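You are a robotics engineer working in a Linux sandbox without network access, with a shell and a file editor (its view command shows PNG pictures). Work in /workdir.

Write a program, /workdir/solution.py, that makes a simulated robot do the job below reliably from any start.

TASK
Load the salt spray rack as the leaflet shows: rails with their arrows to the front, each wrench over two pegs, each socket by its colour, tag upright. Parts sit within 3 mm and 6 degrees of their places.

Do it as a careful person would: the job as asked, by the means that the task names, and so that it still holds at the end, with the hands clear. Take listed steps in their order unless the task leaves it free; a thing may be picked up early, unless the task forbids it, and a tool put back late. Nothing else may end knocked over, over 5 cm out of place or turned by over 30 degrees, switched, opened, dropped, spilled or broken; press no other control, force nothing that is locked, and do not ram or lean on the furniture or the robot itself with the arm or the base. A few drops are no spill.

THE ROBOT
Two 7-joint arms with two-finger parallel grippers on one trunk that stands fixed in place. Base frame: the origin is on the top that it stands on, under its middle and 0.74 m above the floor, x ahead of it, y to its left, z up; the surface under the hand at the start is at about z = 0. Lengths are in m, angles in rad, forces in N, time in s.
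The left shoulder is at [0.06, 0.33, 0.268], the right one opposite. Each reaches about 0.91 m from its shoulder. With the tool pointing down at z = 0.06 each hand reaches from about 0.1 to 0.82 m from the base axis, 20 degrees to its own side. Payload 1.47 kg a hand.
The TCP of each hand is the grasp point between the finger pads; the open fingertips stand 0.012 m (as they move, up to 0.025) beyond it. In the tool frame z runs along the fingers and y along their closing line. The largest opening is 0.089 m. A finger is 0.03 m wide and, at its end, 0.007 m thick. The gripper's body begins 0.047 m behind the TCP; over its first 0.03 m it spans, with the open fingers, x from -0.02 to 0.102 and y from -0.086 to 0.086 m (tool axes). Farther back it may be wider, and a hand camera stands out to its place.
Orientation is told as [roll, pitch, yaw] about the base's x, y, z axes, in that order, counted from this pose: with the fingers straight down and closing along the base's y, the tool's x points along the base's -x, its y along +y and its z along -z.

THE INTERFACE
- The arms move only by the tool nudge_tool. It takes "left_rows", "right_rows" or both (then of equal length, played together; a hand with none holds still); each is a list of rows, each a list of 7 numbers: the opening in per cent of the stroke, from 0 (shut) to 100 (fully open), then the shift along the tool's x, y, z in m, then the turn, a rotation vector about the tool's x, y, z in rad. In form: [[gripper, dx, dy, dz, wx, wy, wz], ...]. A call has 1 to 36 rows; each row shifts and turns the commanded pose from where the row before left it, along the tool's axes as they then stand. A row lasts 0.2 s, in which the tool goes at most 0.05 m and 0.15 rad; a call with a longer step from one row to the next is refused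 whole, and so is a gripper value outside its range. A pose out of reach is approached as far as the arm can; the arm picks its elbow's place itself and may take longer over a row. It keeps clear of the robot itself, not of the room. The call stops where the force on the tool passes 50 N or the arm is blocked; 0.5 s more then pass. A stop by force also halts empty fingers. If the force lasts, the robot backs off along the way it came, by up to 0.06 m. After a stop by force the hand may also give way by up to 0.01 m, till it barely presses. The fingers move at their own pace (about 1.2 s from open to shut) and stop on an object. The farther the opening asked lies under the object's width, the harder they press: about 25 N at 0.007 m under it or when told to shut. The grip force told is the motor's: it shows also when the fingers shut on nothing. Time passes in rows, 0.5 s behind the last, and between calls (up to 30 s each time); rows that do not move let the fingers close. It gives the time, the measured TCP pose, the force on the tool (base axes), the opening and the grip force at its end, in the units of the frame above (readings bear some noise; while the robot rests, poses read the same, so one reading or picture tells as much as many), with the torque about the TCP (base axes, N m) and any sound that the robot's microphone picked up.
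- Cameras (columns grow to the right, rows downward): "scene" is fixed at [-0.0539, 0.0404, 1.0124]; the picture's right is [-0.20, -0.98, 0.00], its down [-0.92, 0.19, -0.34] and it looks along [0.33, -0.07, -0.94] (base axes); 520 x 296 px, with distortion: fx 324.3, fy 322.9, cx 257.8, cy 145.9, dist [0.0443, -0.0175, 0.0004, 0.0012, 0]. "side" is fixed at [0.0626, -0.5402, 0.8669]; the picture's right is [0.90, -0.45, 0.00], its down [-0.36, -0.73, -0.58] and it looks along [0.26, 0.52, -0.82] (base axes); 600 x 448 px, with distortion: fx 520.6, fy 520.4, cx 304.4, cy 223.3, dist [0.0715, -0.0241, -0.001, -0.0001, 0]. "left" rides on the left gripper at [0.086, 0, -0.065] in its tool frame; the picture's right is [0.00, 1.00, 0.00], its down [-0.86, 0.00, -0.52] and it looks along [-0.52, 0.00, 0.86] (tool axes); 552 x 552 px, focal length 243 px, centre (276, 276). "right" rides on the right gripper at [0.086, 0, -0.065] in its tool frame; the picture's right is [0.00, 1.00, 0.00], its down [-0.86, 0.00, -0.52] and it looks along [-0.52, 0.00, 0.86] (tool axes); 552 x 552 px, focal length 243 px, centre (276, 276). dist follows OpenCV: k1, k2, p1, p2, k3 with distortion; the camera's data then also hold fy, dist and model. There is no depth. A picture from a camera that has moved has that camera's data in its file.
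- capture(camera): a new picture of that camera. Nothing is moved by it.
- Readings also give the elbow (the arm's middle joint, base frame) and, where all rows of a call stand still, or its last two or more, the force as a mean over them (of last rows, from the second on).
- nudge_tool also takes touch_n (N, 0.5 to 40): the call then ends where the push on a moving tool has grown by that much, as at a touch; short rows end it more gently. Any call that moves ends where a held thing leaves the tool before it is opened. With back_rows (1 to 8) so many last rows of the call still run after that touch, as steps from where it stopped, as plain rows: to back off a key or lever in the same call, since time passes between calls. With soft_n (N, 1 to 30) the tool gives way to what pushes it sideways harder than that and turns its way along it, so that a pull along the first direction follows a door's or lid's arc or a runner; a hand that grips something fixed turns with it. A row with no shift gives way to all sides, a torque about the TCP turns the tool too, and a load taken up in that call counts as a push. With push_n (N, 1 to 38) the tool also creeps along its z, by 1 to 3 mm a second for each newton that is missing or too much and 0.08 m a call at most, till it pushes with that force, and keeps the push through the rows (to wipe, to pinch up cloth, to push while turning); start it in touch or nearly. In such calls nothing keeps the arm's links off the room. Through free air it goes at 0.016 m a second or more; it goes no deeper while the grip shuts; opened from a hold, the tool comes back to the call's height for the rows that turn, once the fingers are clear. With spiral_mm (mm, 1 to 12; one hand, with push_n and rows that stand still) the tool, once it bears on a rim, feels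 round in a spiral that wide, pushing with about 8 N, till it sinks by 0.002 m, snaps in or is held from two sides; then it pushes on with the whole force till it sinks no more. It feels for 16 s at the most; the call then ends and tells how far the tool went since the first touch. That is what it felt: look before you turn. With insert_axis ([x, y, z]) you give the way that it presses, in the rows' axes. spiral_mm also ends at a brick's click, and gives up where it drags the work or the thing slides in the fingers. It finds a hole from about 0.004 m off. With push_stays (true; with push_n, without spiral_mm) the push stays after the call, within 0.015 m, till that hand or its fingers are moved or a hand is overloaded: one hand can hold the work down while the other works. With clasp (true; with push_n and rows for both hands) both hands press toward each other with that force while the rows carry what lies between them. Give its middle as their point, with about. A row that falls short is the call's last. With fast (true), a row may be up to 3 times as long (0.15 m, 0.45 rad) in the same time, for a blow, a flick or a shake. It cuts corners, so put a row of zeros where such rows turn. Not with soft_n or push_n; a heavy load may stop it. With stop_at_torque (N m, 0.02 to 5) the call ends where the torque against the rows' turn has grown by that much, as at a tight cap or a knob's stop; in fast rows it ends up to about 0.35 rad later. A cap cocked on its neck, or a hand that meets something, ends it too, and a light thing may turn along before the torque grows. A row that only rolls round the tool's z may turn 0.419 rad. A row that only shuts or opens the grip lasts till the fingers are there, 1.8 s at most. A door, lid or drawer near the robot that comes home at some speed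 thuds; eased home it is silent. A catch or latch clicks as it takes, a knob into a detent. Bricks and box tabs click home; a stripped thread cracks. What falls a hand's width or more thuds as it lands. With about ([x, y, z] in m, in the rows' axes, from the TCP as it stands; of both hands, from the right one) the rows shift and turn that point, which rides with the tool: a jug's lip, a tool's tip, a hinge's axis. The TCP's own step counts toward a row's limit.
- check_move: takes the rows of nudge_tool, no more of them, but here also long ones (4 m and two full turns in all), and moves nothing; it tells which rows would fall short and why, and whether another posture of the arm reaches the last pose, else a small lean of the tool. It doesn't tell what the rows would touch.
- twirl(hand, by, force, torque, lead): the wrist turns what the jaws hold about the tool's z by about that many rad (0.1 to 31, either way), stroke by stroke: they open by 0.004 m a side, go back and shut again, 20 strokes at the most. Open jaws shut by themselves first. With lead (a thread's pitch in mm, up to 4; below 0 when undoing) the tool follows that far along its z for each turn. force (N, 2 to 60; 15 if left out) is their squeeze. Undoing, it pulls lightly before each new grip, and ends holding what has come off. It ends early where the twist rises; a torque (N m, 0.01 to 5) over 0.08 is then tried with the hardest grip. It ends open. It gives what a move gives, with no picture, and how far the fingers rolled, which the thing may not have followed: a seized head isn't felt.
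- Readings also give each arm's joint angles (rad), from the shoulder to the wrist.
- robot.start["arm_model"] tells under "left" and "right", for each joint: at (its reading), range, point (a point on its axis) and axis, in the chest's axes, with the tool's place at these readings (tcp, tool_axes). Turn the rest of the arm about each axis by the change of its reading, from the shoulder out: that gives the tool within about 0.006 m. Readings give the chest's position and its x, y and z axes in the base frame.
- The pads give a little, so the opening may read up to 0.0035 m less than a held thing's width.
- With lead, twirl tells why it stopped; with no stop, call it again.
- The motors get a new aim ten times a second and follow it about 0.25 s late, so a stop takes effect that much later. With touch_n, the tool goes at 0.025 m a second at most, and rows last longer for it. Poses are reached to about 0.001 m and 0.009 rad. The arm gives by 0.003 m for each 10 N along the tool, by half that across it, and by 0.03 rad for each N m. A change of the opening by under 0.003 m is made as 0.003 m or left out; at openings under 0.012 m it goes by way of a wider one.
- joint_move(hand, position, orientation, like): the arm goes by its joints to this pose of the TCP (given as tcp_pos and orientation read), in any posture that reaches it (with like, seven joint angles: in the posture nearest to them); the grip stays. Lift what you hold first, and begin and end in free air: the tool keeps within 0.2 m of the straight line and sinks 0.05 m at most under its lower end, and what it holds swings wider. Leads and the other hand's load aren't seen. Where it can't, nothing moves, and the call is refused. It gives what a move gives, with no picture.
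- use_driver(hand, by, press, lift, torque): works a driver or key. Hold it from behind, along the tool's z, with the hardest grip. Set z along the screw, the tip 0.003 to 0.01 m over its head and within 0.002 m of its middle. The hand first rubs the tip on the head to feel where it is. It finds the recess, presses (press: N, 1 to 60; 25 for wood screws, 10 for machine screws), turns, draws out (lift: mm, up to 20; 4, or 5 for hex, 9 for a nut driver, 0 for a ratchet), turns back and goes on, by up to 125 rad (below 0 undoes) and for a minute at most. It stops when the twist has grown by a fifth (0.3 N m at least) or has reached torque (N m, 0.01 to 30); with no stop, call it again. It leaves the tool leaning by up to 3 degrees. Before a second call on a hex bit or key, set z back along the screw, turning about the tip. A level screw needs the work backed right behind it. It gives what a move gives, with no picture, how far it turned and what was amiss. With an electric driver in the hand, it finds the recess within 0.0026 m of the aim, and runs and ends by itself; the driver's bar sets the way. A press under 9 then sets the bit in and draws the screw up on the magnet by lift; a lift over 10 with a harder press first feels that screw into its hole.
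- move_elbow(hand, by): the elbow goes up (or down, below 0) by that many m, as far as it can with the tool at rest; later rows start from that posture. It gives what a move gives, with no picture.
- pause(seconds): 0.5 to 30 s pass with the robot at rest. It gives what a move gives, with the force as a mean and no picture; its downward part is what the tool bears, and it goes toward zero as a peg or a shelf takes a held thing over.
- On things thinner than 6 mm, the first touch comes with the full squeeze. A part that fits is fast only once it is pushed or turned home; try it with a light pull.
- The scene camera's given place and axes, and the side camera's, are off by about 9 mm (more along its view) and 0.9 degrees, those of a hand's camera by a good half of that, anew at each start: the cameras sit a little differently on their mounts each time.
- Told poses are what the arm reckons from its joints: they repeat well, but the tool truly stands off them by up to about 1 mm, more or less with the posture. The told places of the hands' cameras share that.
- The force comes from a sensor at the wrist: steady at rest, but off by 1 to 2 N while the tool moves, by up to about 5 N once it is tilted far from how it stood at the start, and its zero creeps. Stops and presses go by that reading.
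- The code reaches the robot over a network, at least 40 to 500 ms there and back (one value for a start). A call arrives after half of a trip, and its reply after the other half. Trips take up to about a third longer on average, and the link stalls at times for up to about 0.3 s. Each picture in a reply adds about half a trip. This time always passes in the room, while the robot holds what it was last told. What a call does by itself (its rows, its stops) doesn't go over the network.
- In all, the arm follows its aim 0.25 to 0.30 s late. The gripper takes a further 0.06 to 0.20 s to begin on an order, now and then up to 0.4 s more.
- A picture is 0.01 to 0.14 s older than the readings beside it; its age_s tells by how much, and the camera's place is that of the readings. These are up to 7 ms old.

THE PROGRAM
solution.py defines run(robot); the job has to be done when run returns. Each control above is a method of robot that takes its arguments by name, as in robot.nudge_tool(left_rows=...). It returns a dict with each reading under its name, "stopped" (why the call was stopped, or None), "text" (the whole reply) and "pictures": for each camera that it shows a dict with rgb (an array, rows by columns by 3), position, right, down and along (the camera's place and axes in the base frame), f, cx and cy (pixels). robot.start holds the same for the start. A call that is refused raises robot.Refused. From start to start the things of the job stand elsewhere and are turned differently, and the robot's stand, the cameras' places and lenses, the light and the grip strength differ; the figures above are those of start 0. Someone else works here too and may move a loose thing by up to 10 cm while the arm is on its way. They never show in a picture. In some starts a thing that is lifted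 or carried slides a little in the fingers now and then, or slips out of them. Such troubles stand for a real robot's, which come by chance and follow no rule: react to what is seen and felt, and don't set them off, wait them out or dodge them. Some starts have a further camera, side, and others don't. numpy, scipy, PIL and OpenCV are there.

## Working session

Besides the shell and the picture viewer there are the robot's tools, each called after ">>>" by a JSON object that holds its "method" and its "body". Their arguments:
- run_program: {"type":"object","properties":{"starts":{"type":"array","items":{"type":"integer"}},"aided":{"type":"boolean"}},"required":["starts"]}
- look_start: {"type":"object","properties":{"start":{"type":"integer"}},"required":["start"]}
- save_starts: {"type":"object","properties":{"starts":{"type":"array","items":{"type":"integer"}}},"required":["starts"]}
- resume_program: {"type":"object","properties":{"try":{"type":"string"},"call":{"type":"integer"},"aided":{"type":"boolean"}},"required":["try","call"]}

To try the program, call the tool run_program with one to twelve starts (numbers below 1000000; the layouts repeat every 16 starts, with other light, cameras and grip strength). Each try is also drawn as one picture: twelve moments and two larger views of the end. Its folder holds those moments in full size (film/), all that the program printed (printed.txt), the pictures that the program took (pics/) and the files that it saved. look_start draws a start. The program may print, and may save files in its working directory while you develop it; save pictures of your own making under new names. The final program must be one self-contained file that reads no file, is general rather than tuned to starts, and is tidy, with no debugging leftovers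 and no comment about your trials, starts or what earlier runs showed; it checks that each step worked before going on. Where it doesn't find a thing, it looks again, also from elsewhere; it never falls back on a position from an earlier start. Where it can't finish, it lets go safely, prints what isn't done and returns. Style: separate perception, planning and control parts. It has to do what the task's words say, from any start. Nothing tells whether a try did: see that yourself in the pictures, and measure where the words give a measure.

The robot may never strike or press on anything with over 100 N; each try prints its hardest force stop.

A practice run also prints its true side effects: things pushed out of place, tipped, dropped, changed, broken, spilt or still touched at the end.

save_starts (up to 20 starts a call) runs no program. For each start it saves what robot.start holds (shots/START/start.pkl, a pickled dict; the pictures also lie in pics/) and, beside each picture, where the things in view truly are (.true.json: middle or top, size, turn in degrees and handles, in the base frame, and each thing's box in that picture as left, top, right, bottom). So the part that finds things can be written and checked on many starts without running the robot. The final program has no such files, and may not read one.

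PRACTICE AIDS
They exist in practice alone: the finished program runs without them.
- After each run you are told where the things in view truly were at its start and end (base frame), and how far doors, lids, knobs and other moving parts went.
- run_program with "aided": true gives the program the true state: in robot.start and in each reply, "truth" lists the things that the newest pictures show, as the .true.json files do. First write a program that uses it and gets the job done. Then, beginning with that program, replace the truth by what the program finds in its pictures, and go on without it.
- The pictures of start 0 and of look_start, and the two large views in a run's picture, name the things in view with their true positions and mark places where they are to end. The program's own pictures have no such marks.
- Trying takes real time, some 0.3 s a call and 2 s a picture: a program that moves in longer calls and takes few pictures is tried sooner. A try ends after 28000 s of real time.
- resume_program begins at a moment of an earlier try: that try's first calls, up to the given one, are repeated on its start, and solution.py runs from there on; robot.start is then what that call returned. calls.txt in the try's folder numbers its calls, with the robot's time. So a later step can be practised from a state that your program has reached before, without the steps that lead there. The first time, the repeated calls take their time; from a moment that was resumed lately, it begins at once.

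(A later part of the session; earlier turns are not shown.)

```bash
cd /workdir; cat src/00_head.py src/10_geom.py src/20_things.py
```

```text
"""Loads the salt spray rack as its leaflet shows.

The file has four parts: geometry (poses and the shapes of the things), perception (finding
those shapes in the hand cameras' pictures), planning (grasps and arm postures) and control
(the moves, each one checked before the next).
"""
import copy
import itertools
from contextlib import suppress
from dataclasses import dataclass, field, replace
from functools import cache, cached_property, lru_cache

import cv2
import numpy as np
from scipy.spatial import KDTree
from scipy.spatial.transform import Rotation

MM = 1e-3
DEG = np.pi / 180
X, Y, Z = np.eye(3)
DOWN = np.diag([-1.0, 1.0, -1.0])       # upside down: the tool's axes at roll, pitch and yaw 0


# ======================================================================================
# Geometry: poses (4 x 4 matrices) and shapes
# ======================================================================================

def turn(rotvec):
    return cv2.Rodrigues(np.asarray(rotvec, float))[0]


def rotvec(rotation):
    return Rotation.from_matrix(rotation[:3, :3]).as_rotvec()


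def pose(position=(0, 0, 0), rotation=None):
    matrix = np.eye(4)
    matrix[:3, 3] = position
    if rotation is not None:
        matrix[:3, :3] = rotation[:3, :3]
    return matrix


def flat_pose(x, y, z=0.0, yaw=0.0):
    return pose((x, y, z), turn((0, 0, yaw)))


def inverse(matrix):
    return pose(-matrix[:3, :3].T @ matrix[:3, 3], matrix[:3, :3].T)


def apply(matrix, points):
    return np.asarray(points) @ matrix[:3, :3].T + matrix[:3, 3]


def shifted(matrix, shift):
    return pose(matrix[:3, 3] + shift, matrix)


def raised(matrix, height):
    return shifted(matrix, (0, 0, height))


def unit(vectors):
    vectors = np.asarray(vectors, float)
    return vectors / (np.linalg.norm(vectors, axis=-1, keepdims=True) + 1e-12)


def wrap(angle):
    return (angle + np.pi) % (2 * np.pi) - np.pi


def yaw_of(matrix):
    return np.arctan2(matrix[1, 0], matrix[0, 0])


def angle_between(a, b):
    return np.arccos(np.clip(unit(a) @ unit(b), -1, 1))


def angle_of(matrix):
    return np.arccos(np.clip((np.trace(matrix[:3, :3]) - 1) / 2, -1, 1))


def distance(a, b):
    return np.linalg.norm(a[:3, 3] - b[:3, 3])


def between(a, b, share):
    return pose(a[:3, 3] + share * (b[:3, 3] - a[:3, 3]),
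                a[:3, :3] @ turn(share * rotvec(inverse(a) @ b)))


class Shape:
    """A rigid thing: convex solids that hide and block, their painted skin, and their edges.

    It is built from measures in mm and kept in m. Round solids stand along the shape's z.
    """
    SIDES = 16

    def __init__(self, colour=None, spacing=2.5, grain=3.5):
        self.colour, self.spacing, self.grain = colour, spacing, grain
        self.mirrors = False                # whether, lying, it shows the lamps as streaks along its z
        self.points, self.tangents = np.zeros((0, 3)), np.zeros((0, 3))
        self.flanks = np.zeros((0, 6))      # x, y, z, radius, slope, side: outlines of round solids
        self.planes = np.zeros((0, self.SIDES + 2, 4))
        self.spheres = np.zeros((0, 4))
        self.corners, self.hulls = np.zeros((0, 3)), []
        self.skin, self.paint = np.zeros((0, 3)), np.zeros(0, object)

    @cached_property
    def middle(self):
        return (self.corners.min(0) + self.corners.max(0)) / 2

    @cached_property
    def radius(self):
        return np.linalg.norm(self.corners - self.middle, axis=1).max()

    @staticmethod
    def steps(length, spacing, least=1):
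        count = max(least, int(round(length / spacing)))
        return (np.arange(count) + 0.5) / count

    def edge(self, points, tangents):
        self.points = np.vstack([self.points, points * MM])
        self.tangents = np.vstack([self.tangents, np.broadcast_to(unit(tangents), points.shape)])

    def line(self, a, b):
        a, b = np.array(a, float), np.array(b, float)
        self.edge(a + self.steps(np.linalg.norm(b - a), self.spacing)[:, None] * (b - a), b - a)

    def outline(self, corners):
        for a, b in zip(corners, np.roll(corners, -1, axis=0)):
            self.line(a, b)

    def rectangle(self, x, y, z, width, depth):
        corners = np.array([(x + i * width / 2, y + j * depth / 2, z)
                            for i, j in ((-1, -1), (1, -1), (1, 1), (-1, 1))])
        self.outline(corners)
        return corners

    def circle(self, x, y, z, radius):
        angle = 2 * np.pi * self.steps(2 * np.pi * radius, self.spacing, 12)
        cos, sin = np.cos(angle), np.sin(angle)
        self.edge(np.c_[x + radius * cos, y + radius * sin, z + 0 * cos], np.c_[-sin, cos, 0 * cos])

    def dots(self, points, colour):
        self.skin = np.vstack([self.skin, np.reshape(points, (-1, 3)) * MM])
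        self.paint = np.r_[self.paint, [colour] * (len(self.skin) - len(self.paint))]

    def patch(self, corners, colour, grain=None):
        """Paints the face between four corners."""
        a, b, c, d = np.array(corners, float)
        across, along = (self.steps(np.linalg.norm(side), grain or self.grain) for side in (b - a, d - a))
        near, far = a + across[:, None] * (b - a), d + across[:, None] * (c - d)
        self.dots(near + along[:, None, None] * (far - near), colour)

    def hoop(self, x, y, z, radius, colour):
        """Paints a level circle."""
        angle = 2 * np.pi * self.steps(2 * np.pi * radius, self.grain)
        self.dots(np.c_[x + radius * np.cos(angle), y + radius * np.sin(angle), z + 0 * angle], colour)

    def scrape(self, x, y, z, width, depth):
        """Takes the paint off a level rectangle."""
        gone = (np.abs(self.skin / MM - (x, y, z)) < (width / 2, depth / 2, 0.7)).all(1)
        self.paint[gone] = None

    def solid(self, foot, top):
        """Adds the convex solid between two level, counter-clockwise polygons."""
        foot, top = np.array(foot) * MM, np.array(top) * MM
        normals = unit(np.cross(np.roll(foot, -1, axis=0) - foot, top - foot))
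        planes = np.tile([0, 0, 1, -top[0, 2]], (self.SIDES + 2, 1))
        planes[0] = 0, 0, -1, foot[0, 2]
        planes[2:2 + len(foot)] = np.c_[normals, -(normals * foot).sum(1)]
        corners = np.vstack([foot, top])
        middle = corners.mean(0)
        self.planes = np.concatenate([self.planes, planes[None]])
        self.spheres = np.vstack([self.spheres, [*middle, np.linalg.norm(corners - middle, axis=1).max()]])
        self.corners = np.vstack([self.corners, corners])
        self.hulls.append(corners)

    def box(self, x, y, z0, z1, width, depth):
        foot, top = self.rectangle(x, y, z0, width, depth), self.rectangle(x, y, z1, width, depth)
        self.solid(foot, top)
        self.patch(top, self.colour)
        for k in range(4):
            self.line(foot[k], top[k])
            self.patch([foot[k - 1], foot[k], top[k], top[k - 1]], self.colour)

    def lathe(self, x, y, profile, bore=0.0, rims=(0, -1)):
        """Adds a round body from its (z, radius) profile; rims are the corners that show as edges."""
        angle = 2 * np.pi * np.arange(self.SIDES) / self.SIDES
        rings = [np.c_[x + r * np.cos(angle), y + r * np.sin(angle), z + 0 * angle] for z, r in profile]
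        for index in rims:
            self.circle(x, y, *profile[index])
        for (z0, r0), (z1, r1), foot, top in zip(profile, profile[1:], rings, rings[1:]):
            self.solid(foot, top)
            length = np.hypot(z1 - z0, r1 - r0)
            for t, side in itertools.product(self.steps(length, self.spacing), (-1, 1)):
                place = np.array([x, y, z0 + t * (z1 - z0), r0 + t * (r1 - r0)]) * MM
                self.flanks = np.vstack([self.flanks, [*place, (r1 - r0) / (z1 - z0), side]])
            for t in self.steps(length, self.grain):
                self.hoop(x, y, z0 + t * (z1 - z0), r0 + t * (r1 - r0), self.colour)
        height, radius = profile[-1]
        for t in self.steps(radius - bore, self.grain):
            self.hoop(x, y, height, bore + t * (radius - bore), self.colour)

    def edges_from(self, eye):
        """Edge points and their directions for an eye in the shape's frame, hidden ones included."""
        x, y, z, radius, slope, side = self.flanks.T
        reach = (radius + slope * (eye[2] - z)) / (np.hypot(eye[0] - x, eye[1] - y) + 1e-9)
        angle = np.arctan2(eye[1] - y, eye[0] - x) + side * np.arccos(np.clip(reach, -1, 1))
        cos, sin = np.cos(angle), np.sin(angle)
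        points = np.vstack([self.points, np.c_[x + radius * cos, y + radius * sin, z]])
        tangents = np.vstack([self.tangents, unit(np.c_[slope * cos, slope * sin, 1 + 0 * cos])])
        return points, tangents, np.r_[np.ones(len(self.points), bool), np.abs(reach) < 1]

    def hides(self, points, eye, margin=-0.25 * MM):
        """Which points the solids, grown by the margin, hide from the eye (all in the shape's frame)."""
        rays, centres = eye - points, eye - self.spheres[:, :3]
        lengths, reaches = np.einsum('pk,pk->p', rays, rays)[:, None], rays @ centres.T
        along = np.clip(reaches / lengths, 0, 1)
        misses = np.einsum('sk,sk->s', centres, centres) - 2 * along * reaches + along ** 2 * lengths
        point, solid = np.nonzero(misses < (self.spheres[:, 3] + 2 * max(margin, 0)) ** 2)
        near = (self.planes[solid, :, :3] @ points[point, :, None])[..., 0].T + self.planes[solid, :, 3].T - margin
        far = (self.planes @ np.r_[eye, 1])[solid].T - margin
        crossing = near / np.where(near == far, 1e-12, near - far)
        enter = np.where(near > 0, np.where(far > 0, 2.0, crossing), 0.0).max(0)
        leave = np.where((far > 0) & (near <= 0), crossing, 1.0).min(0)
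        hidden = np.zeros(len(points), bool)
        hidden[point[enter < leave]] = True
        return hidden

    def clearance(self, points):
        """How far each point (in the shape's frame) lies outside the solids, at the least."""
        depths = points @ self.planes[..., :3].reshape(-1, 3).T + self.planes[..., 3].ravel()
        return depths.reshape(len(points), *self.planes.shape[:2]).max(2).min(1)


# ======================================================================================
# The things of the job (measures in mm) and their places on the rack
# ======================================================================================

MAST = np.array([-60, 0]) * MM
COLOURS = ('silver', 'black', 'gold', 'blue')           # of the sockets and the wrenches
PLATE = 14.0                                            # height of the rack's plate
SOCKET_PEGS = [(-112.0 + 48 * k, 85.2) for k in range(4)]
LABEL_Y = 63.3
RING, SLOT = (98.2, 78.3), (-113.3, 20.1)
RAIL_PLACE, RAIL_SPLAY = (75.2, -35.55), 15.9 * DEG     # of the right rail; the left one mirrors it
RAIL_PEGS = {'blue': (54.7, 3.35), 'gold': (18.25, 4.43), 'black': (-18.2, 5.5), 'silver': (-54.6, 6.55)}
# Half the length between the rings, their outer radius and thickness, both bores, the shaft's width.
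WRENCHES = {'blue': (60.1, 8.2, 7.4, (4.3, 4.85), 8.4), 'gold': (70.1, 9.7, 8.0, (5.35, 5.9), 9.7),
            'black': (80.2, 11.2, 8.6, (6.45, 7.05), 10.9), 'silver': (90.1, 12.7, 9.2, (7.65, 8.15), 12.1)}


def peg(shape, x, y, z0, z1, radius):
    shape.lathe(x, y, [(z0, radius), (z1 - 2, radius), (z1, radius - 1.15)])


def rack_shape():
    shape = Shape('slate', spacing=3.5, grain=7)
    shape.box(0, 0, 0, 13.6, 275.3, 231.6)
    plate = shape.hulls.pop()           # only its sides are closed to a search, for things may lie on it
    shape.hulls += [plate[[k, (k + 1) % 4, k + 4, (k + 1) % 4 + 4]] for k in range(4)]
    shape.colour, shape.spacing, shape.grain = 'white', 2.0, 3.0
    for (x, y), colour in zip(SOCKET_PEGS, ('white', 'black', 'gold', 'blue')):
        peg(shape, x, y, PLATE, 34, 5.5)
        shape.scrape(x, LABEL_Y, PLATE, 44, 14)
        label = shape.rectangle(x, LABEL_Y, 14.3, 42, 12)
        shape.patch(label, colour, 4)
        shape.hulls.append(label * MM)
    for side, (x, y) in itertools.product((-1, 1), ((65.2, -0.45), (85.2, -70.65))):
        peg(shape, side * x, y, PLATE, 30, 4.0)
    shape.lathe(*RING, [(PLATE, 21), (30, 21)], bore=16.7)
    shape.circle(*RING, 30, 16.7)
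    shape.box(*SLOT, PLATE, 26, 44, 16)
    shape.rectangle(*SLOT, 26, 38.1, 7.3)
    shape.scrape(*SLOT, 26, 39, 8)
    return shape


def rail_shape():
    shape = Shape('white')
    shape.box(0, 0, 0, 22, 22, 140)
    for y, radius in RAIL_PEGS.values():
        peg(shape, 0, y, 22, 36, radius)
    for y in (-36.45, 36.45):
        shape.scrape(0, y, 22, 11, 11)
        shape.circle(0, y, 22, 4.43)
    shape.scrape(0, 0, 22, 16, 17)
    shape.outline([(0, -7.7, 22), (7.2, 7.45, 22), (-7.2, 7.45, 22)])
    shape.patch([(-5.5, 6.5, 22), (5.5, 6.5, 22), (0, -5, 22), (0, -5, 22)], 'red', 2)
    return shape


def wrench_shape(colour):
    half, radius, thickness, bores, width = WRENCHES[colour]
    shape = Shape(colour, spacing=1.5, grain=3)
    for side, bore in zip((-1, 1), bores):
        shape.lathe(side * half, 0, [(-thickness / 2, radius - 0.2), (thickness / 2, radius - 0.3)], bore)
        shape.circle(side * half, 0, thickness / 2, bore)
    shape.spacing = 4.0
    shape.box(0, 0, -2.5, 2.5, 2 * (half - radius + 1), width)
    return shape


def socket_shape(colour):
    shape = Shape(colour, spacing=1.5, grain=3)
    shape.lathe(0, 0, [(0, 11.2), (15, 11.2), (18, 12.7), (37.3, 12.7), (38, 12.1)], bore=10.7)
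    shape.outline([(10.7 * np.sin(angle), 10.7 * np.cos(angle), 38) for angle in np.arange(6) * np.pi / 3])
    shape.circle(0, 0, 0, 7.2)
    shape.mirrors = colour == 'silver'
    return shape


def tag_shape():
    shape = Shape('gold', spacing=1.5, grain=3)
    shape.box(0, 0, 0, 46, 36, 4)
    for x, y in itertools.product(np.linspace(-14, 14, 9), (-2, 2)):
        shape.line((x, y, 35.5), (x, y, 40.5))          # the lettering near its top
    return shape


def tube_shape():
    shape = Shape('white', spacing=2.0)
    shape.lathe(0, 0, [(0, 15), (75, 15)], bore=11.85)
    shape.circle(0, 0, 75, 11.85)
    return shape


def funnel_shape():
    shape = Shape('orange', spacing=2.0)
    shape.lathe(0, 0, [(0, 9.5), (1.5, 11), (15, 11)], bore=11, rims=(0,))
    shape.lathe(0, 0, [(15, 17.7), (20, 17.7), (34, 28), (46, 28)], bore=25.4, rims=(-1,))
    shape.circle(0, 0, 46, 25.4)
    return shape


def tag_holder_shape():
    shape = Shape('white')
    shape.box(0, 0, 0, 5.7, 52, 36)
    shape.box(0, 0, 5.7, 18, 44, 16)
    return shape


def funnel_holder_shape():
    shape = Shape('white')
    shape.lathe(0, 0, [(0, 26), (5, 26)], bore=16)
    shape.lathe(0, 0, [(5, 16), (24, 16)], bore=11.9)
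    shape.circle(0, 0, 24, 11.9)
    return shape


def wrench_rest_shape():
    shape = Shape('wood', spacing=3.5, grain=4)
    for side in (-1, 1):
        shape.box(0, side * 37.5, 0, 14, 170, 12)
        shape.box(side * 80.5, 0, 0, 4, 9, 63)
    return shape


def leaflet_shape():
    shape = Shape('white', spacing=10, grain=8)
    foot, top = ([(-210, y, z), (210, y, z), (210, 193, z), (-210, 193, z)] for y, z in ((0, 2), (186, 264)))
    shape.solid(foot, top)
    shape.outline([foot[0], foot[1], top[1], top[0]])
    shape.patch([foot[0], foot[1], top[1], top[0]], 'white')
    for side in (0, 1):
        shape.patch([foot[side], foot[3 - side], top[3 - side], top[side]], None)
    shape.spacing = 5
    for picture in ([(60, 12), (143, 12), (143, 79), (60, 79)], [(-153, 28), (-70, 14), (-52, 63), (-135, 75)]):
        corners = np.array([(x, 0.579 * up, 2 + 0.815 * up) for x, up in picture])
        shape.outline(corners)
        shape.patch(corners, 'black')
    return shape


def instrument_stand_shape():
    shape = Shape('slate', spacing=4, grain=6)
    shape.box(0, 0, 0, 8, 188, 63)
    shape.box(0, 0, 102, 110, 188, 40)
    for side in (-1, 1):
        shape.box(side * 91, 0, 8, 102, 6, 40)
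    for x, shape.colour, radius, top in ((-58, 'white', 16, 126), (0, 'blue', 12, 127), (58, 'red', 13, 139)):
        shape.lathe(x, 0, [(110, radius), (top, radius)])
    return shape


def robot_shape():
    """The robot's two columns and its camera mast, in the base frame."""
    shape = Shape(spacing=50, grain=9)
    for side, (z0, z1, radius) in itertools.product((-1, 1), ((0, 12, 63), (12, 190, 50), (190, 340, 68))):
        shape.lathe(60, side * 330, [(z0, radius), (z1, radius)])
    for side, z in itertools.product((-1, 1), range(0, 340, 9)):    # the robot keeps its hands this far off
        shape.hoop(60, side * 330, z, 71 if z < 190 else 88, None)
    shape.lathe(0, 0, [(0, 50), (68, 50)])
    shape.box(-10, 0, 68, 112, 140, 56)
    shape.lathe(*MAST / MM, [(112, 27), (700, 27)])
    return shape


@dataclass(eq=False)
class Grip:
    """Where a part may be pinched, in mm: how far past that point the fingertips reach, and how far
    it may lie off the middle of the pads."""
    middle: tuple
    axis: tuple
    width: float
    depths: tuple
    cost: float = 0.0
    offsets: tuple = (0,)


def round_grips(height, width, depths, cost=0.0, offsets=(0, -9, 9)):
    return [Grip((0, 0, height), (np.cos(angle), np.sin(angle), 0), width, depths, cost, offsets)
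            for angle in np.arange(0, 180, 15) * DEG]


@dataclass(eq=False)
class Kind:
    """A sort of thing."""
    name: str
    shape: Shape
    period: float = 2 * np.pi           # the turn about z after which it fits as before; 0 if it is round
    stand: float = 0.0                  # the height of its frame where it is laid out
    grips: list = ()
    tumbles: tuple = ()                 # turns (degrees) that bring it from upright to another way to rest
    fine_period: float = None           # the turn after which even its fine features are as the leaflet shows
    guises: tuple = (0,)                # the turns about z (degrees) that only fine features tell apart
    two_ended: bool = False             # whether it looks nearly the same end for end

    @property
    def turns(self):
        """The turns about z at which it fits its place."""
        return np.arange(0, 2 * np.pi - 1e-6, self.period or 15 * DEG)

    def as_shown(self, yaw):
        """Whether that turn leaves even its fine features as the leaflet shows them."""
        return not self.fine_period or np.cos(2 * np.pi * yaw / self.fine_period) > 0.99

    def lookalikes(self, fallen):
        """The changes of its pose that only its fine features tell."""
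        ends = [pose(), pose(2 * self.shape.middle, DOWN)] if fallen and self.two_ended else [pose()]
        return [end @ flat_pose(0, 0, 0, yaw * DEG) for end in ends for yaw in self.guises]

    def rests(self, heights):
        """The poses in which it may rest on surfaces of these heights, its middle over the origin."""
        for height, tumble in itertools.product(heights, ((0, 0, 0), *self.tumbles)):
            rotation = turn(np.multiply(tumble, DEG))
            x, y, _ = rotation @ self.shape.middle
            yield pose((-x, -y, height - (self.shape.corners @ rotation[2]).min()), rotation)


def wrench_kind(colour):
    half, radius, *_, width = WRENCHES[colour]
    spots = [x for x in range(-60, 61, 10) if abs(x) < half - radius - 17]
    grips = [Grip((x, 0, 0), axis, across, (8, 2.2), abs(x) / 15) for x in spots for axis, across in ((Y, width), (Z, 5))]
    return Kind(f'{colour} wrench', wrench_shape(colour), np.pi, 16.5 * MM, grips, tumbles=((90, 0, 0), (57, 0, 0)),
                fine_period=2 * np.pi, guises=(0, 180))


def socket_kind(colour):
    grips = round_grips(27, 25.4, (9, 3)) + [Grip((0, 0, 19), Z, 38, (8, 2), 2, (0, -9, 9))]
    return Kind(f'{colour} socket', socket_shape(colour), 0, grips=grips, tumbles=OVER,
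                fine_period=np.pi / 3, guises=(0, 15, 30, 45), two_ended=True)


OVER = ((90, 0, 0), (180, 0, 0))
RACK = Kind('rack', rack_shape())
RAIL = Kind('rail', rail_shape(), tumbles=((0, 90, 0), (0, -90, 0), (90, 0, 0), (-90, 0, 0)), guises=(0, 180),
            grips=[Grip((0, y, 13), X, 22, (8, 2), abs(y) / 40) for y in range(-54, 55, 18)]
            + [Grip((0, y, 18), Z, 36, (9, 6), 2 + abs(y) / 40, (0, -7, 7)) for y, _ in RAIL_PEGS.values()])
TAG = Kind('tag', tag_shape(), np.pi, 6 * MM, tumbles=((90, 0, 0), (0, 90, 0)), two_ended=True,
           grips=[Grip((0, 0, 34), Y, 4, (12, 4)), Grip((0, 0, 23), Y, 4, (1, -9), 1.5, (0, -12, 12)),
                  Grip((0, 0, 34), X, 36, (12, 4, 0.5), 1.5), Grip((0, 0, 12), X, 36, (4, 0.5), 3),
                  Grip((0, 0, 23), Z, 46, (4, 0.5), 3, (0, -12, 12))]
           + [Grip((0, 0, z), X, 36, (0.5,), 3, (-14.5, 14.5)) for z in (28, 38)])
TUBE = Kind('tube', tube_shape(), 0, tumbles=OVER, two_ended=True,
            grips=round_grips(58, 30, (12, 4)) + round_grips(40, 30, (8, 4), 1) + round_grips(17, 30, (4,), 2)
            + [Grip((0, 0, 37.5), Z, 75, (8, 2), 2, (0, -9, 9))])
FUNNEL = Kind('funnel', funnel_shape(), 0, tumbles=((62.4, 0, 0), (180, 0, 0)),
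              grips=round_grips(40, 56, (10, 4)) + round_grips(7, 22, (5, 2), 2, (0, -11, 11)))
TAG_HOLDER = Kind('tag holder', tag_holder_shape(), np.pi)
FURNITURE = [Kind('leaflet', leaflet_shape()), Kind('instrument stand', instrument_stand_shape()),
             Kind('funnel holder', funnel_holder_shape(), 0), Kind('wrench rest', wrench_rest_shape(), np.pi)]


@dataclass(eq=False)
class Step:
    """A part's place in the rack's frame, and how far it goes down over its pegs or into its hole."""
    name: str
    kind: Kind
    place: np.ndarray
    depth: float


def leaflet_steps():
    def step(name, kind, x, y, z, depth, yaw=0.0):
        return Step(name or kind.name, kind, flat_pose(x * MM, y * MM, z * MM, yaw), depth * MM)

    x, y = RAIL_PLACE
    steps = [step(f'{name} rail', RAIL, side * x, y, PLATE, 16, side * RAIL_SPLAY)
             for name, side in (('left', -1), ('right', 1))]
    steps += [step('', wrench_kind(colour), 0, y + along * np.cos(RAIL_SPLAY), 36 + WRENCHES[colour][2] / 2, 14)
              for colour, (along, _) in RAIL_PEGS.items()]
    steps += [step('', socket_kind(colour), *place, PLATE, 20) for colour, place in zip(COLOURS, SOCKET_PEGS)]
    return steps + [step('', TAG, *SLOT, PLATE, 12), step('', TUBE, *RING, PLATE, 16),
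                    step('', FUNNEL, *RING, 74, 15)]


STEPS = leaflet_steps()
```

```bash
cd /workdir; cat src/25_hand.py src/30_view.py src/35_search.py
```

```text
# ======================================================================================
# The hand
# ======================================================================================

STROKE, SHUT = 0.0889, 0.003
PALM = np.array([((-27, -54, -60), (27, 54, -45))]) * MM
BACK_OF_HAND = np.array([((-38, -54, -170), (38, 54, -60)), ((-60, -25, -125), (-30, 25, -80)),
                         ((30, -15, -105), (75, 15, -76)), ((71, -15, -105), (109, 15, -61)),
                         ((-48, -48, -290), (48, 48, -170))]) * MM


def tool_pose(position, yaw, lean=(0, 0, 0)):
    return pose(position, turn(lean) @ turn((0, 0, yaw)) @ DOWN)


def fingertip(gap):
    """How far the fingertips stand beyond the TCP: they swing forward as they close."""
    return np.sqrt(0.055 ** 2 - (gap / 2 - 0.009) ** 2) - 0.030


@lru_cache
def finger_boxes(gap):
    """Lower and upper corners of the boxes that make up the fingers, in the tool's frame."""
    y, z = gap / 2 / MM, fingertip(gap) / MM
    finger = [(15, 6.5, 0, 42), (8.5, 12.5, 7, 42), (15, 19, 34, 54), (15, 36, 46, 66), (18, 52, 57, 90)]
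    boxes = [((-half, low, z - top), (half, high, z - bottom))
             for half, out, bottom, top in finger for low, high in ((y, y + out), (-y - out, -y))]
    return np.array(boxes) * MM


def hand_boxes(gap):
    return np.vstack([finger_boxes(gap), PALM, BACK_OF_HAND])


# ======================================================================================
# Perception 1: pictures, and shapes fitted to their edges
# ======================================================================================

# Each paint's ranges of warmth (red over blue), hue (green per warmth) and lightness.
# They are logarithms, counted from the colour of the table.
ANY = (-9, 9)
PAINTS = {'blue': ((-9, -0.27), ANY, ANY), 'gold': ((0.2, 9), (0.14, 0.8), ANY),
          'orange': ((0.33, 9), (-0.25, 0.1), ANY), 'wood': ((0.18, 0.62), (-0.1, 0.14), ANY),
          'red': ((0.25, 9), (-9, -0.28), ANY), 'black': ((-0.27, 0.18), ANY, (-9, -0.68)),
          'white': ((-0.19, -0.035), ANY, (-0.45, 9)), 'slate': ((-0.27, -0.11), ANY, (-0.6, 0.02)),
          'silver': ((-0.27, 0.09), ANY, (-0.65, 9))}


def within(values, low, high, softness):
    margin = np.minimum((values - low) / softness(low), (high - values) / softness(high))
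    return np.clip(margin + 0.5, 0, 1)


def tones_of(image):
    """Warmth, greenness and lightness of each pixel."""
    red, green, blue = np.moveaxis(np.log(image + 8), -1, 0)
    return np.stack([red - blue, green - (red + blue) / 2, (red + green + blue) / 3], -1)


@dataclass
class Camera:
    """What is learnt about a hand camera: how it truly sits on its mount, and its colour cast."""
    correction: np.ndarray = field(default_factory=pose)
    tints: list = field(default_factory=list)


class View:
    """One picture of a hand camera."""

    def __init__(self, picture, camera, tool, gap):
        self.camera, self.tool, self.gap = camera, tool, gap
        axes = np.c_[picture['right'], picture['down'], picture['along']]
        self.told = pose(picture['position'], Rotation.from_matrix(axes).as_matrix())
        self.focal, self.centre = picture['f'], np.array([picture['cx'], picture['cy']]) - 0.5
        self.image = cv2.GaussianBlur(np.asarray(picture['rgb'], np.float32), (0, 0), 0.7)
        self.mask_hand()
        steps = np.linalg.norm(self.image[:, 1:] - self.image[:, :-1], axis=2)
        self.noise = np.median(steps[self.free[:, 1:] > 0]) + 0.3
        self.paints = {}
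        tones = tones_of(self.image[self.free > 0][::7])
        self.dull = tones[(np.abs(tones[:, 0] - 0.15) < 0.25) & (tones[:, 2] > 4.2)]
        if self.eye[2] > 0.3 and len(self.dull):
            table = np.abs(self.dull[:, 0] - np.percentile(self.dull[:, 0], 72)) < 0.04
            camera.tints.append(np.median(self.dull[table, :2], axis=0))

    @property
    def pose(self):
        return self.told @ self.camera.correction

    @property
    def eye(self):
        return self.pose[:3, 3]

    def paint(self, colour):
        """How well each pixel has that paint's colour, from 0 to 255.

        Tones count from the table's, which is the warmest of the large dull surfaces.
        """
        if colour not in self.paints:
            tint = np.median(self.camera.tints, axis=0)
            table = np.abs(self.dull[:, 0] - tint[0]) < 0.04
            lightness = np.median(self.dull[table, 2]) if table.sum() > 500 else np.log(185)
            warmth, green, light = np.moveaxis(tones_of(self.image) - np.float32([*tint, lightness]), -1, 0)
            warmths, hues, lights = PAINTS[colour]
            self.paints[colour] = np.uint8(255 * within(warmth, *warmths, lambda bound: 0.03 + 0.3 * abs(bound))
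                                           * within(green / np.maximum(warmth, 0.25), *hues, lambda bound: 0.1)
                                           * within(light, *lights, lambda bound: 0.15))
        return self.paints[colour]

    def pixels(self, local):
        """Projects points given in the camera's frame."""
        return local[..., :2] / np.maximum(local[..., 2:], 1e-3) * self.focal + self.centre

    def project(self, points):
        return self.pixels(apply(inverse(self.pose), points))

    def mask(self, corners):
        """Takes a convex solid, as far as it lies before the camera, out of the free part of the picture."""
        depths = (corners - self.eye) @ self.pose[:3, 2] - 0.01
        cuts = [(corners[a] * depths[b] - corners[b] * depths[a]) / (depths[b] - depths[a])
                for a, b in itertools.product(np.flatnonzero(depths <= 0), np.flatnonzero(depths > 0))]
        if depths.max() > 0:
            hull = cv2.convexHull(self.project(np.vstack([corners[depths > 0], *cuts])).astype(np.int32))
            cv2.fillConvexPoly(self.free, hull, 0)
            cv2.polylines(self.free, [hull], True, 0, 5)

    def mask_hand(self):
        """Marks the part of the picture that the hand's own fingers and body leave free."""
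        self.free = np.zeros(self.image.shape[:2], np.uint8)
        self.free[3:-3, 3:-3] = 1
        for box in (*finger_boxes(self.gap), *PALM):
            self.mask(apply(self.tool, list(itertools.product(*box.T))))

    def without(self, bodies):
        """The view with these bodies masked, so that nothing else is taken to be where they are."""
        view = copy.copy(self)
        view.free = self.free.copy()
        for corners in (apply(body.pose, hull) for body in bodies for hull in body.shape.hulls):
            view.mask(corners)
        return view

    def shows(self, points, blockers=()):
        """Which points lie in the free part of the picture, with none of the bodies before them."""
        column, row = np.clip(np.rint(self.project(points)), 0, len(self.free) - 1).astype(int).T
        shown = self.free[row, column] > 0
        for body in blockers:
            if shown.any() and body.near_sight(points[shown], self.eye):
                local = inverse(body.pose)
                shown[shown] = ~body.shape.hides(apply(local, points[shown]), apply(local, self.eye), 0.4 * MM)
        return shown

    def crossings(self, pixels, normals, reach):
        """Offsets and strengths (0 to 1) of the edges that cross each normal within the reach."""
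        offsets = np.arange(-reach - 1, reach + 1.1, 0.5)
        lines = pixels[:, None] + offsets[:, None] * normals[:, None]
        sideways = normals[:, None, ::-1] * (1, -1)
        left, middle, right = (sample(self.image, lines + k * sideways) for k in (-1, 0, 1))
        profile = (left + middle + right) / 3
        slope = np.linalg.norm(profile[:, 2:] - profile[:, :-2], axis=2)
        aslant = np.linalg.norm(left - right, axis=2)[:, 2:-2] / 2
        before, here, after = slope[:, :-2], slope[:, 1:-1], slope[:, 2:]
        peak = (here > before) & (here >= after) & (here > 1.5 * self.noise)
        offsets = offsets[2:-2] + 0.25 * (before - after) / np.where(peak, before - 2 * here + after, -1)
        strength = here ** 2 / (here ** 2 + (3 * self.noise) ** 2 + 4 * aslant ** 2)
        return np.where(peak, offsets, 0), np.where(peak, strength, 0)


def sample(image, pixels, interpolation=cv2.INTER_CUBIC):
    pixels = np.asarray(pixels, np.float32)
    return cv2.remap(image, pixels[..., 0], pixels[..., 1], interpolation, borderMode=cv2.BORDER_REPLICATE)


@dataclass(eq=False)
class Body:
    """A shape at a place."""
    shape: Shape
    pose: np.ndarray

    @property
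    def middle(self):
        return apply(self.pose, self.shape.middle)

    @property
    def skin(self):
        return apply(self.pose, self.shape.skin)

    def near_sight(self, points, eye):
        """Whether the body may stand between the eye and any of the points."""
        centre = self.middle - eye
        rays = points - eye
        along = np.clip(rays @ centre / (rays ** 2).sum(1), 0, 1)
        return np.linalg.norm(centre - along[:, None] * rays, axis=1).min() < self.shape.radius


class Match:
    """A body's visible edges in one view, with the picture's edges that lie near them."""

    def __init__(self, body, view, reach, blockers=()):
        self.view = view
        eye = apply(inverse(body.pose), view.eye)
        points, tangents, real = body.shape.edges_from(eye)
        real[real] = view.shows(apply(body.pose, points[real]), blockers)
        real[real] = ~body.shape.hides(points[real], eye)
        self.points, self.tangents = apply(body.pose, points[real]), tangents[real]
        self.size = len(self.points)
        if not self.size:
            return
        local = apply(inverse(view.pose), self.points)
        pixels = view.pixels(local)
        stride = view.project(apply(body.pose, points[real] + MM * tangents[real])) - pixels
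        normals = unit(stride)[:, ::-1] * (1, -1)
        self.weight = np.minimum(1, np.linalg.norm(stride, axis=1) * body.shape.spacing / 2.5)
        self.offsets, self.strength = view.crossings(pixels, normals, reach)
        slope = np.c_[normals, -(normals * local[:, :2]).sum(1) / local[:, 2]] * view.focal / local[:, 2:]
        self.slope = slope @ view.pose[:3, :3].T

    def rates(self, frame):
        """Pixels that each edge point moves across its edge as the body shifts and turns in a frame."""
        slope = self.slope @ frame[:3, :3]
        return np.c_[slope, np.cross(apply(inverse(frame), self.points), slope)]

    def pull(self, moved, blur):
        """Where the picture's edges draw the points, once they have moved so far, and how firmly."""
        near = self.strength * np.exp(-0.5 * ((self.offsets - moved[:, None]) / blur) ** 2)
        total = near.sum(1)
        return (near * self.offsets).sum(1) / (total + 1e-9), self.weight * total / (total + 0.25)

    def support(self):
        """The summed strength of the picture's edges that lie on the body's."""
        return self.weight @ (self.strength * np.exp(-0.5 * (self.offsets / 0.9) ** 2)).max(1)


def as_seen(body, view):
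    """The edges of the body that face the view, each drawn to where the picture shows it."""
    shape, match = Shape(spacing=body.shape.spacing), Match(body, view, 2)
    shape.corners = body.shape.corners
    if match.size:
        nearness = match.strength * np.exp(-0.5 * match.offsets ** 2)
        offsets = match.offsets[np.arange(match.size), nearness.argmax(1)] * (nearness.max(1) > 0.25)
        points = match.points + match.slope * (offsets / (match.slope ** 2).sum(1))[:, None]
        shape.points, shape.tangents = apply(inverse(body.pose), points), match.tangents
    return shape


def settle(matches, rates, slack, spent, reach):
    """The step of the unknowns that lays the matches on their edges, and the spread that is left.

    The unknowns are held within their slack, of which earlier steps have spent a part.
    """
    step, prior = np.zeros(len(slack)), np.diag(1 / np.square(slack))
    for blur in np.geomspace(reach / 1.7, max(reach / 4, 0.6), 7):
        normal, drive = prior.copy(), -prior @ spent
        for match, rate in zip(matches, rates):
            goal, weight = match.pull(rate @ step, blur)
            normal += rate.T @ (rate * weight[:, None]) / blur ** 2
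            drive += rate.T @ (weight * goal) / blur ** 2
        step = np.linalg.solve(normal, drive)
    return step, np.linalg.inv(normal)


def stepped(step):
    return pose(step[:3], turn(step[3:]))


def slack_of(shift, tilt, lift=None, spin=None):
    """Slack in mm and degrees: level shift, tilt, rise and turn about z."""
    lift, spin = shift if lift is None else lift, tilt if spin is None else spin
    return np.maximum(np.r_[np.array([shift, shift, lift]) * MM, np.array([tilt, tilt, spin]) * DEG], 1e-6)


def fit(body, views, slack, reaches=(4, 2.5, 2), blockers=(), axes=None, riders=()):
    """The body, moved within the slack (along the given axes) to where the views show it and its riders."""
    group, spent = [body, *riders], np.zeros(6)
    for reach in reaches:
        matches = [Match(member, view, reach, [*blockers, *(other for other in group if other is not member)])
                   for member, view in itertools.product(group, views)]
        matches = [match for match in matches if match.size]
        frame = pose(group[0].middle, axes)
        step, _ = settle(matches, [match.rates(frame) for match in matches], slack, spent, reach)
        group = [Body(member.shape, frame @ stepped(step) @ inverse(frame) @ member.pose) for member in group]
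        spent += step
    return group[0]


def calibrate(bodies, views, reaches):
    """Moves the bodies on the table and corrects the cameras' mounts until all views agree."""
    cameras = list({id(view.camera): view.camera for view in views}.values())
    groups = [*bodies, *cameras, *views]
    slack = np.concatenate([slack_of(20, 0, 0, 5)] * len(bodies) + [slack_of(5, 0.6)] * len(cameras)
                           + [slack_of(0.06, 0.005)] * len(views))
    column = {id(group): slice(6 * k, 6 * k + 6) for k, group in enumerate(groups)}
    for reach in reaches:
        matches, rates = [], []
        for body, view in itertools.product(bodies, views):
            match = Match(body, view, reach, [other for other in bodies if other is not body])
            if match.size:
                rate = np.zeros((match.size, len(slack)))
                rate[:, column[id(body)]] = match.rates(pose(body.pose[:3, 3]))
                rate[:, column[id(view)]] = rate[:, column[id(view.camera)]] = -match.rates(view.pose)
                matches.append(match)
                rates.append(rate)
        step, _ = settle(matches, rates, slack, 0 * slack, reach)
        for body in bodies:
            own = step[column[id(body)]]
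            body.pose = pose(body.pose[:3, 3] + own[:3], turn(own[3:]) @ body.pose[:3, :3])
        for camera in cameras:
            camera.correction = camera.correction @ stepped(step[column[id(camera)]])
    for view in views:
        view.mask_hand()


# ======================================================================================
# Perception 2: searching the table for a thing
# ======================================================================================

class Mosaic:
    """The views laid over each other on a level grid. At a thing's own heights they agree on it."""

    def __init__(self, views, area, cell):
        self.views, self.cell = views, cell
        self.origin = np.array(area[0], float)
        self.size = tuple(int(count) for count in (np.array(area[1]) - self.origin) / cell + 1)
        self.images = [np.uint8(cv2.GaussianBlur(view.image, (0, 0), 0.3 * cell * view.focal / view.eye[2]) + 0.5)
                       for view in views]
        self.layers = {}

    def laid(self, view, image, height):
        corner = np.c_[(self.cell, 0, 0), (0, self.cell, 0), (*self.origin, height) - view.eye]
        lens = np.array([[view.focal, 0, view.centre[0]], [0, view.focal, view.centre[1]], [0, 0, 1]])
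        return cv2.warpPerspective(image, lens @ view.pose[:3, :3].T @ corner, self.size,
                                   flags=cv2.INTER_LINEAR | cv2.WARP_INVERSE_MAP)

    def shares(self, height):
        """Each view's share in each cell, out of 255: near views count most."""
        if (height, 'shares') not in self.layers:
            x, y = (self.origin[k] + self.cell * np.arange(self.size[k], dtype=np.float32) for k in (0, 1))
            weights = []
            for view in self.views:
                seen = cv2.erode(self.laid(view, view.free, height), None) * (view.eye[2] > height + 0.03)
                reach = (x - view.eye[0]) ** 2 + (y[:, None] - view.eye[1]) ** 2 + (height - view.eye[2]) ** 2
                weights.append((seen / reach).astype(np.float32))
            self.layers[height, 'shares'] = np.uint8(np.array(weights) * (255 / (sum(weights) + 1.5)))
        return self.layers[height, 'shares']

    def layer(self, height, colour=None):
        """A paint's colour at that height or, with none, the edges as doubled-angle vectors."""
        if (height, colour) not in self.layers:
            total = 0
            for view, image, share in zip(self.views, self.images, self.shares(height)):
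                share = np.float32(share) / 255
                if colour:
                    total += share / 255 * self.laid(view, view.paint(colour), height)
                    continue
                flat = self.laid(view, image, height)
                dx, dy = (cv2.Sobel(flat, cv2.CV_32F, *order, scale=1 / 8) for order in ((1, 0), (0, 1)))
                xx, yy, xy = (cv2.transform(a * b, np.ones((1, 3))) for a, b in ((dx, dx), (dy, dy), (dx, dy)))
                total += share / (xx + yy + 120) * np.array([xx - yy, 2 * xy])
            self.layers[height, colour] = total
        return self.layers[height, colour]

    def template(self, shape, rest):
        """What shows of a resting shape from above: (point, layer, weight, edge's angle) for each mark."""
        eye = apply(inverse(rest), (0, 0, 50))
        points, tangents, real = shape.edges_from(eye)
        real &= ~shape.hides(points, eye) & (np.abs(tangents @ rest[2, :3]) < 0.9)
        groups = [(None, points[real], tangents[real] @ rest[:3, :3].T, 90)]
        if shape.mirrors and abs(rest[2, 2]) < 0.1:
            crest = shape.skin[shape.skin @ rest[2, :3] > 9.5 * MM]
            groups.append((None, crest, np.broadcast_to(rest[:3, 2], crest.shape), 40))
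        colours = sorted(set(shape.paint) - {None})
        groups += [(colour, shape.skin[shape.paint == colour], None, 40 // len(colours)) for colour in colours]
        marks, step = [], 1.5 * self.cell
        for colour, points, tangents, count in groups:
            chosen = np.random.default_rng(0).permutation(len(points))[:count]
            for k, point in zip(chosen, apply(rest, points[chosen])):
                layer = self.layer(step * round(point[2] / step), colour)
                weight = (0.4 / len(colours) if colour else 1) / len(chosen)
                marks.append((point, layer, weight, None if colour else np.arctan2(*tangents[k, 1::-1])))
        return marks

    def places(self, shape, rest, period, count):
        """The most likely poses of a shape that rests in the given way, turned by up to the period."""
        marks = self.template(shape, rest)
        width, height = self.size
        best, best_yaw = np.full((height, width), -1, np.float32), np.zeros((height, width))
        pad = int(max(np.linalg.norm(mark[0][:2]) for mark in marks) / self.cell) + 2
        for yaw in np.linspace(0, period, int(period * max(pad / 2, 7)) + 1, endpoint=False):
            total, spin = np.zeros((height + 2 * pad, width + 2 * pad), np.float32), turn((0, 0, yaw))
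            for point, layer, weight, angle in marks:
                column, row = pad - np.rint((spin @ point)[:2] / self.cell).astype(int)
                window = total[row:row + height, column:column + width]
                if angle is None:
                    cv2.scaleAdd(layer, weight, window, window)
                else:
                    cv2.scaleAdd(layer[0], -weight * np.cos(2 * (angle + yaw)), window, window)
                    cv2.scaleAdd(layer[1], -weight * np.sin(2 * (angle + yaw)), window, window)
            score = total[pad:-pad, pad:-pad]
            best_yaw[score > best] = yaw
            np.maximum(best, score, out=best)
        rows, columns = np.nonzero(best == cv2.dilate(best, np.ones((9, 9))))
        order = np.argsort(-best[rows, columns])[:count]
        return [(best[row, column], flat_pose(*self.origin + self.cell * np.array([column, row]), 0,
                                              best_yaw[row, column]) @ rest)
                for row, column in zip(rows[order], columns[order])]


def likeness(body, views, blockers=()):
    """How well the views show the body's edges and its colours, each from 0 to 1."""
    shape, edges, colours = body.shape, np.array([0, 8.0]), {}
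    step = max(1, len(shape.skin) // 400)
    skin, paint = shape.skin[::step], shape.paint[::step]
    for view in views:
        match = Match(body, view, 2, blockers)
        if not match.size:
            continue
        edges += match.support(), match.weight.sum()
        shown = view.shows(apply(body.pose, skin), blockers)
        shown[shown] = ~shape.hides(skin[shown], apply(inverse(body.pose), view.eye))
        for colour in set(paint[shown]) - {None}:
            pixels = view.project(apply(body.pose, skin[shown & (paint == colour)]))
            cells = pixels // (shape.grain * MM * view.focal / np.linalg.norm(body.middle - view.eye))
            pixels = pixels[np.unique(cells @ (1, 1e4), return_index=True)[1]]      # faces count as large as they look
            colours.setdefault(colour, []).extend(sample(view.paint(colour), [pixels], cv2.INTER_LINEAR)[0] / 255)
    weights = [min(len(values), 15) for values in colours.values()]
    return edges[0] / edges[1], np.dot([np.mean(values) for values in colours.values()], weights) / max(sum(weights), 1)
```

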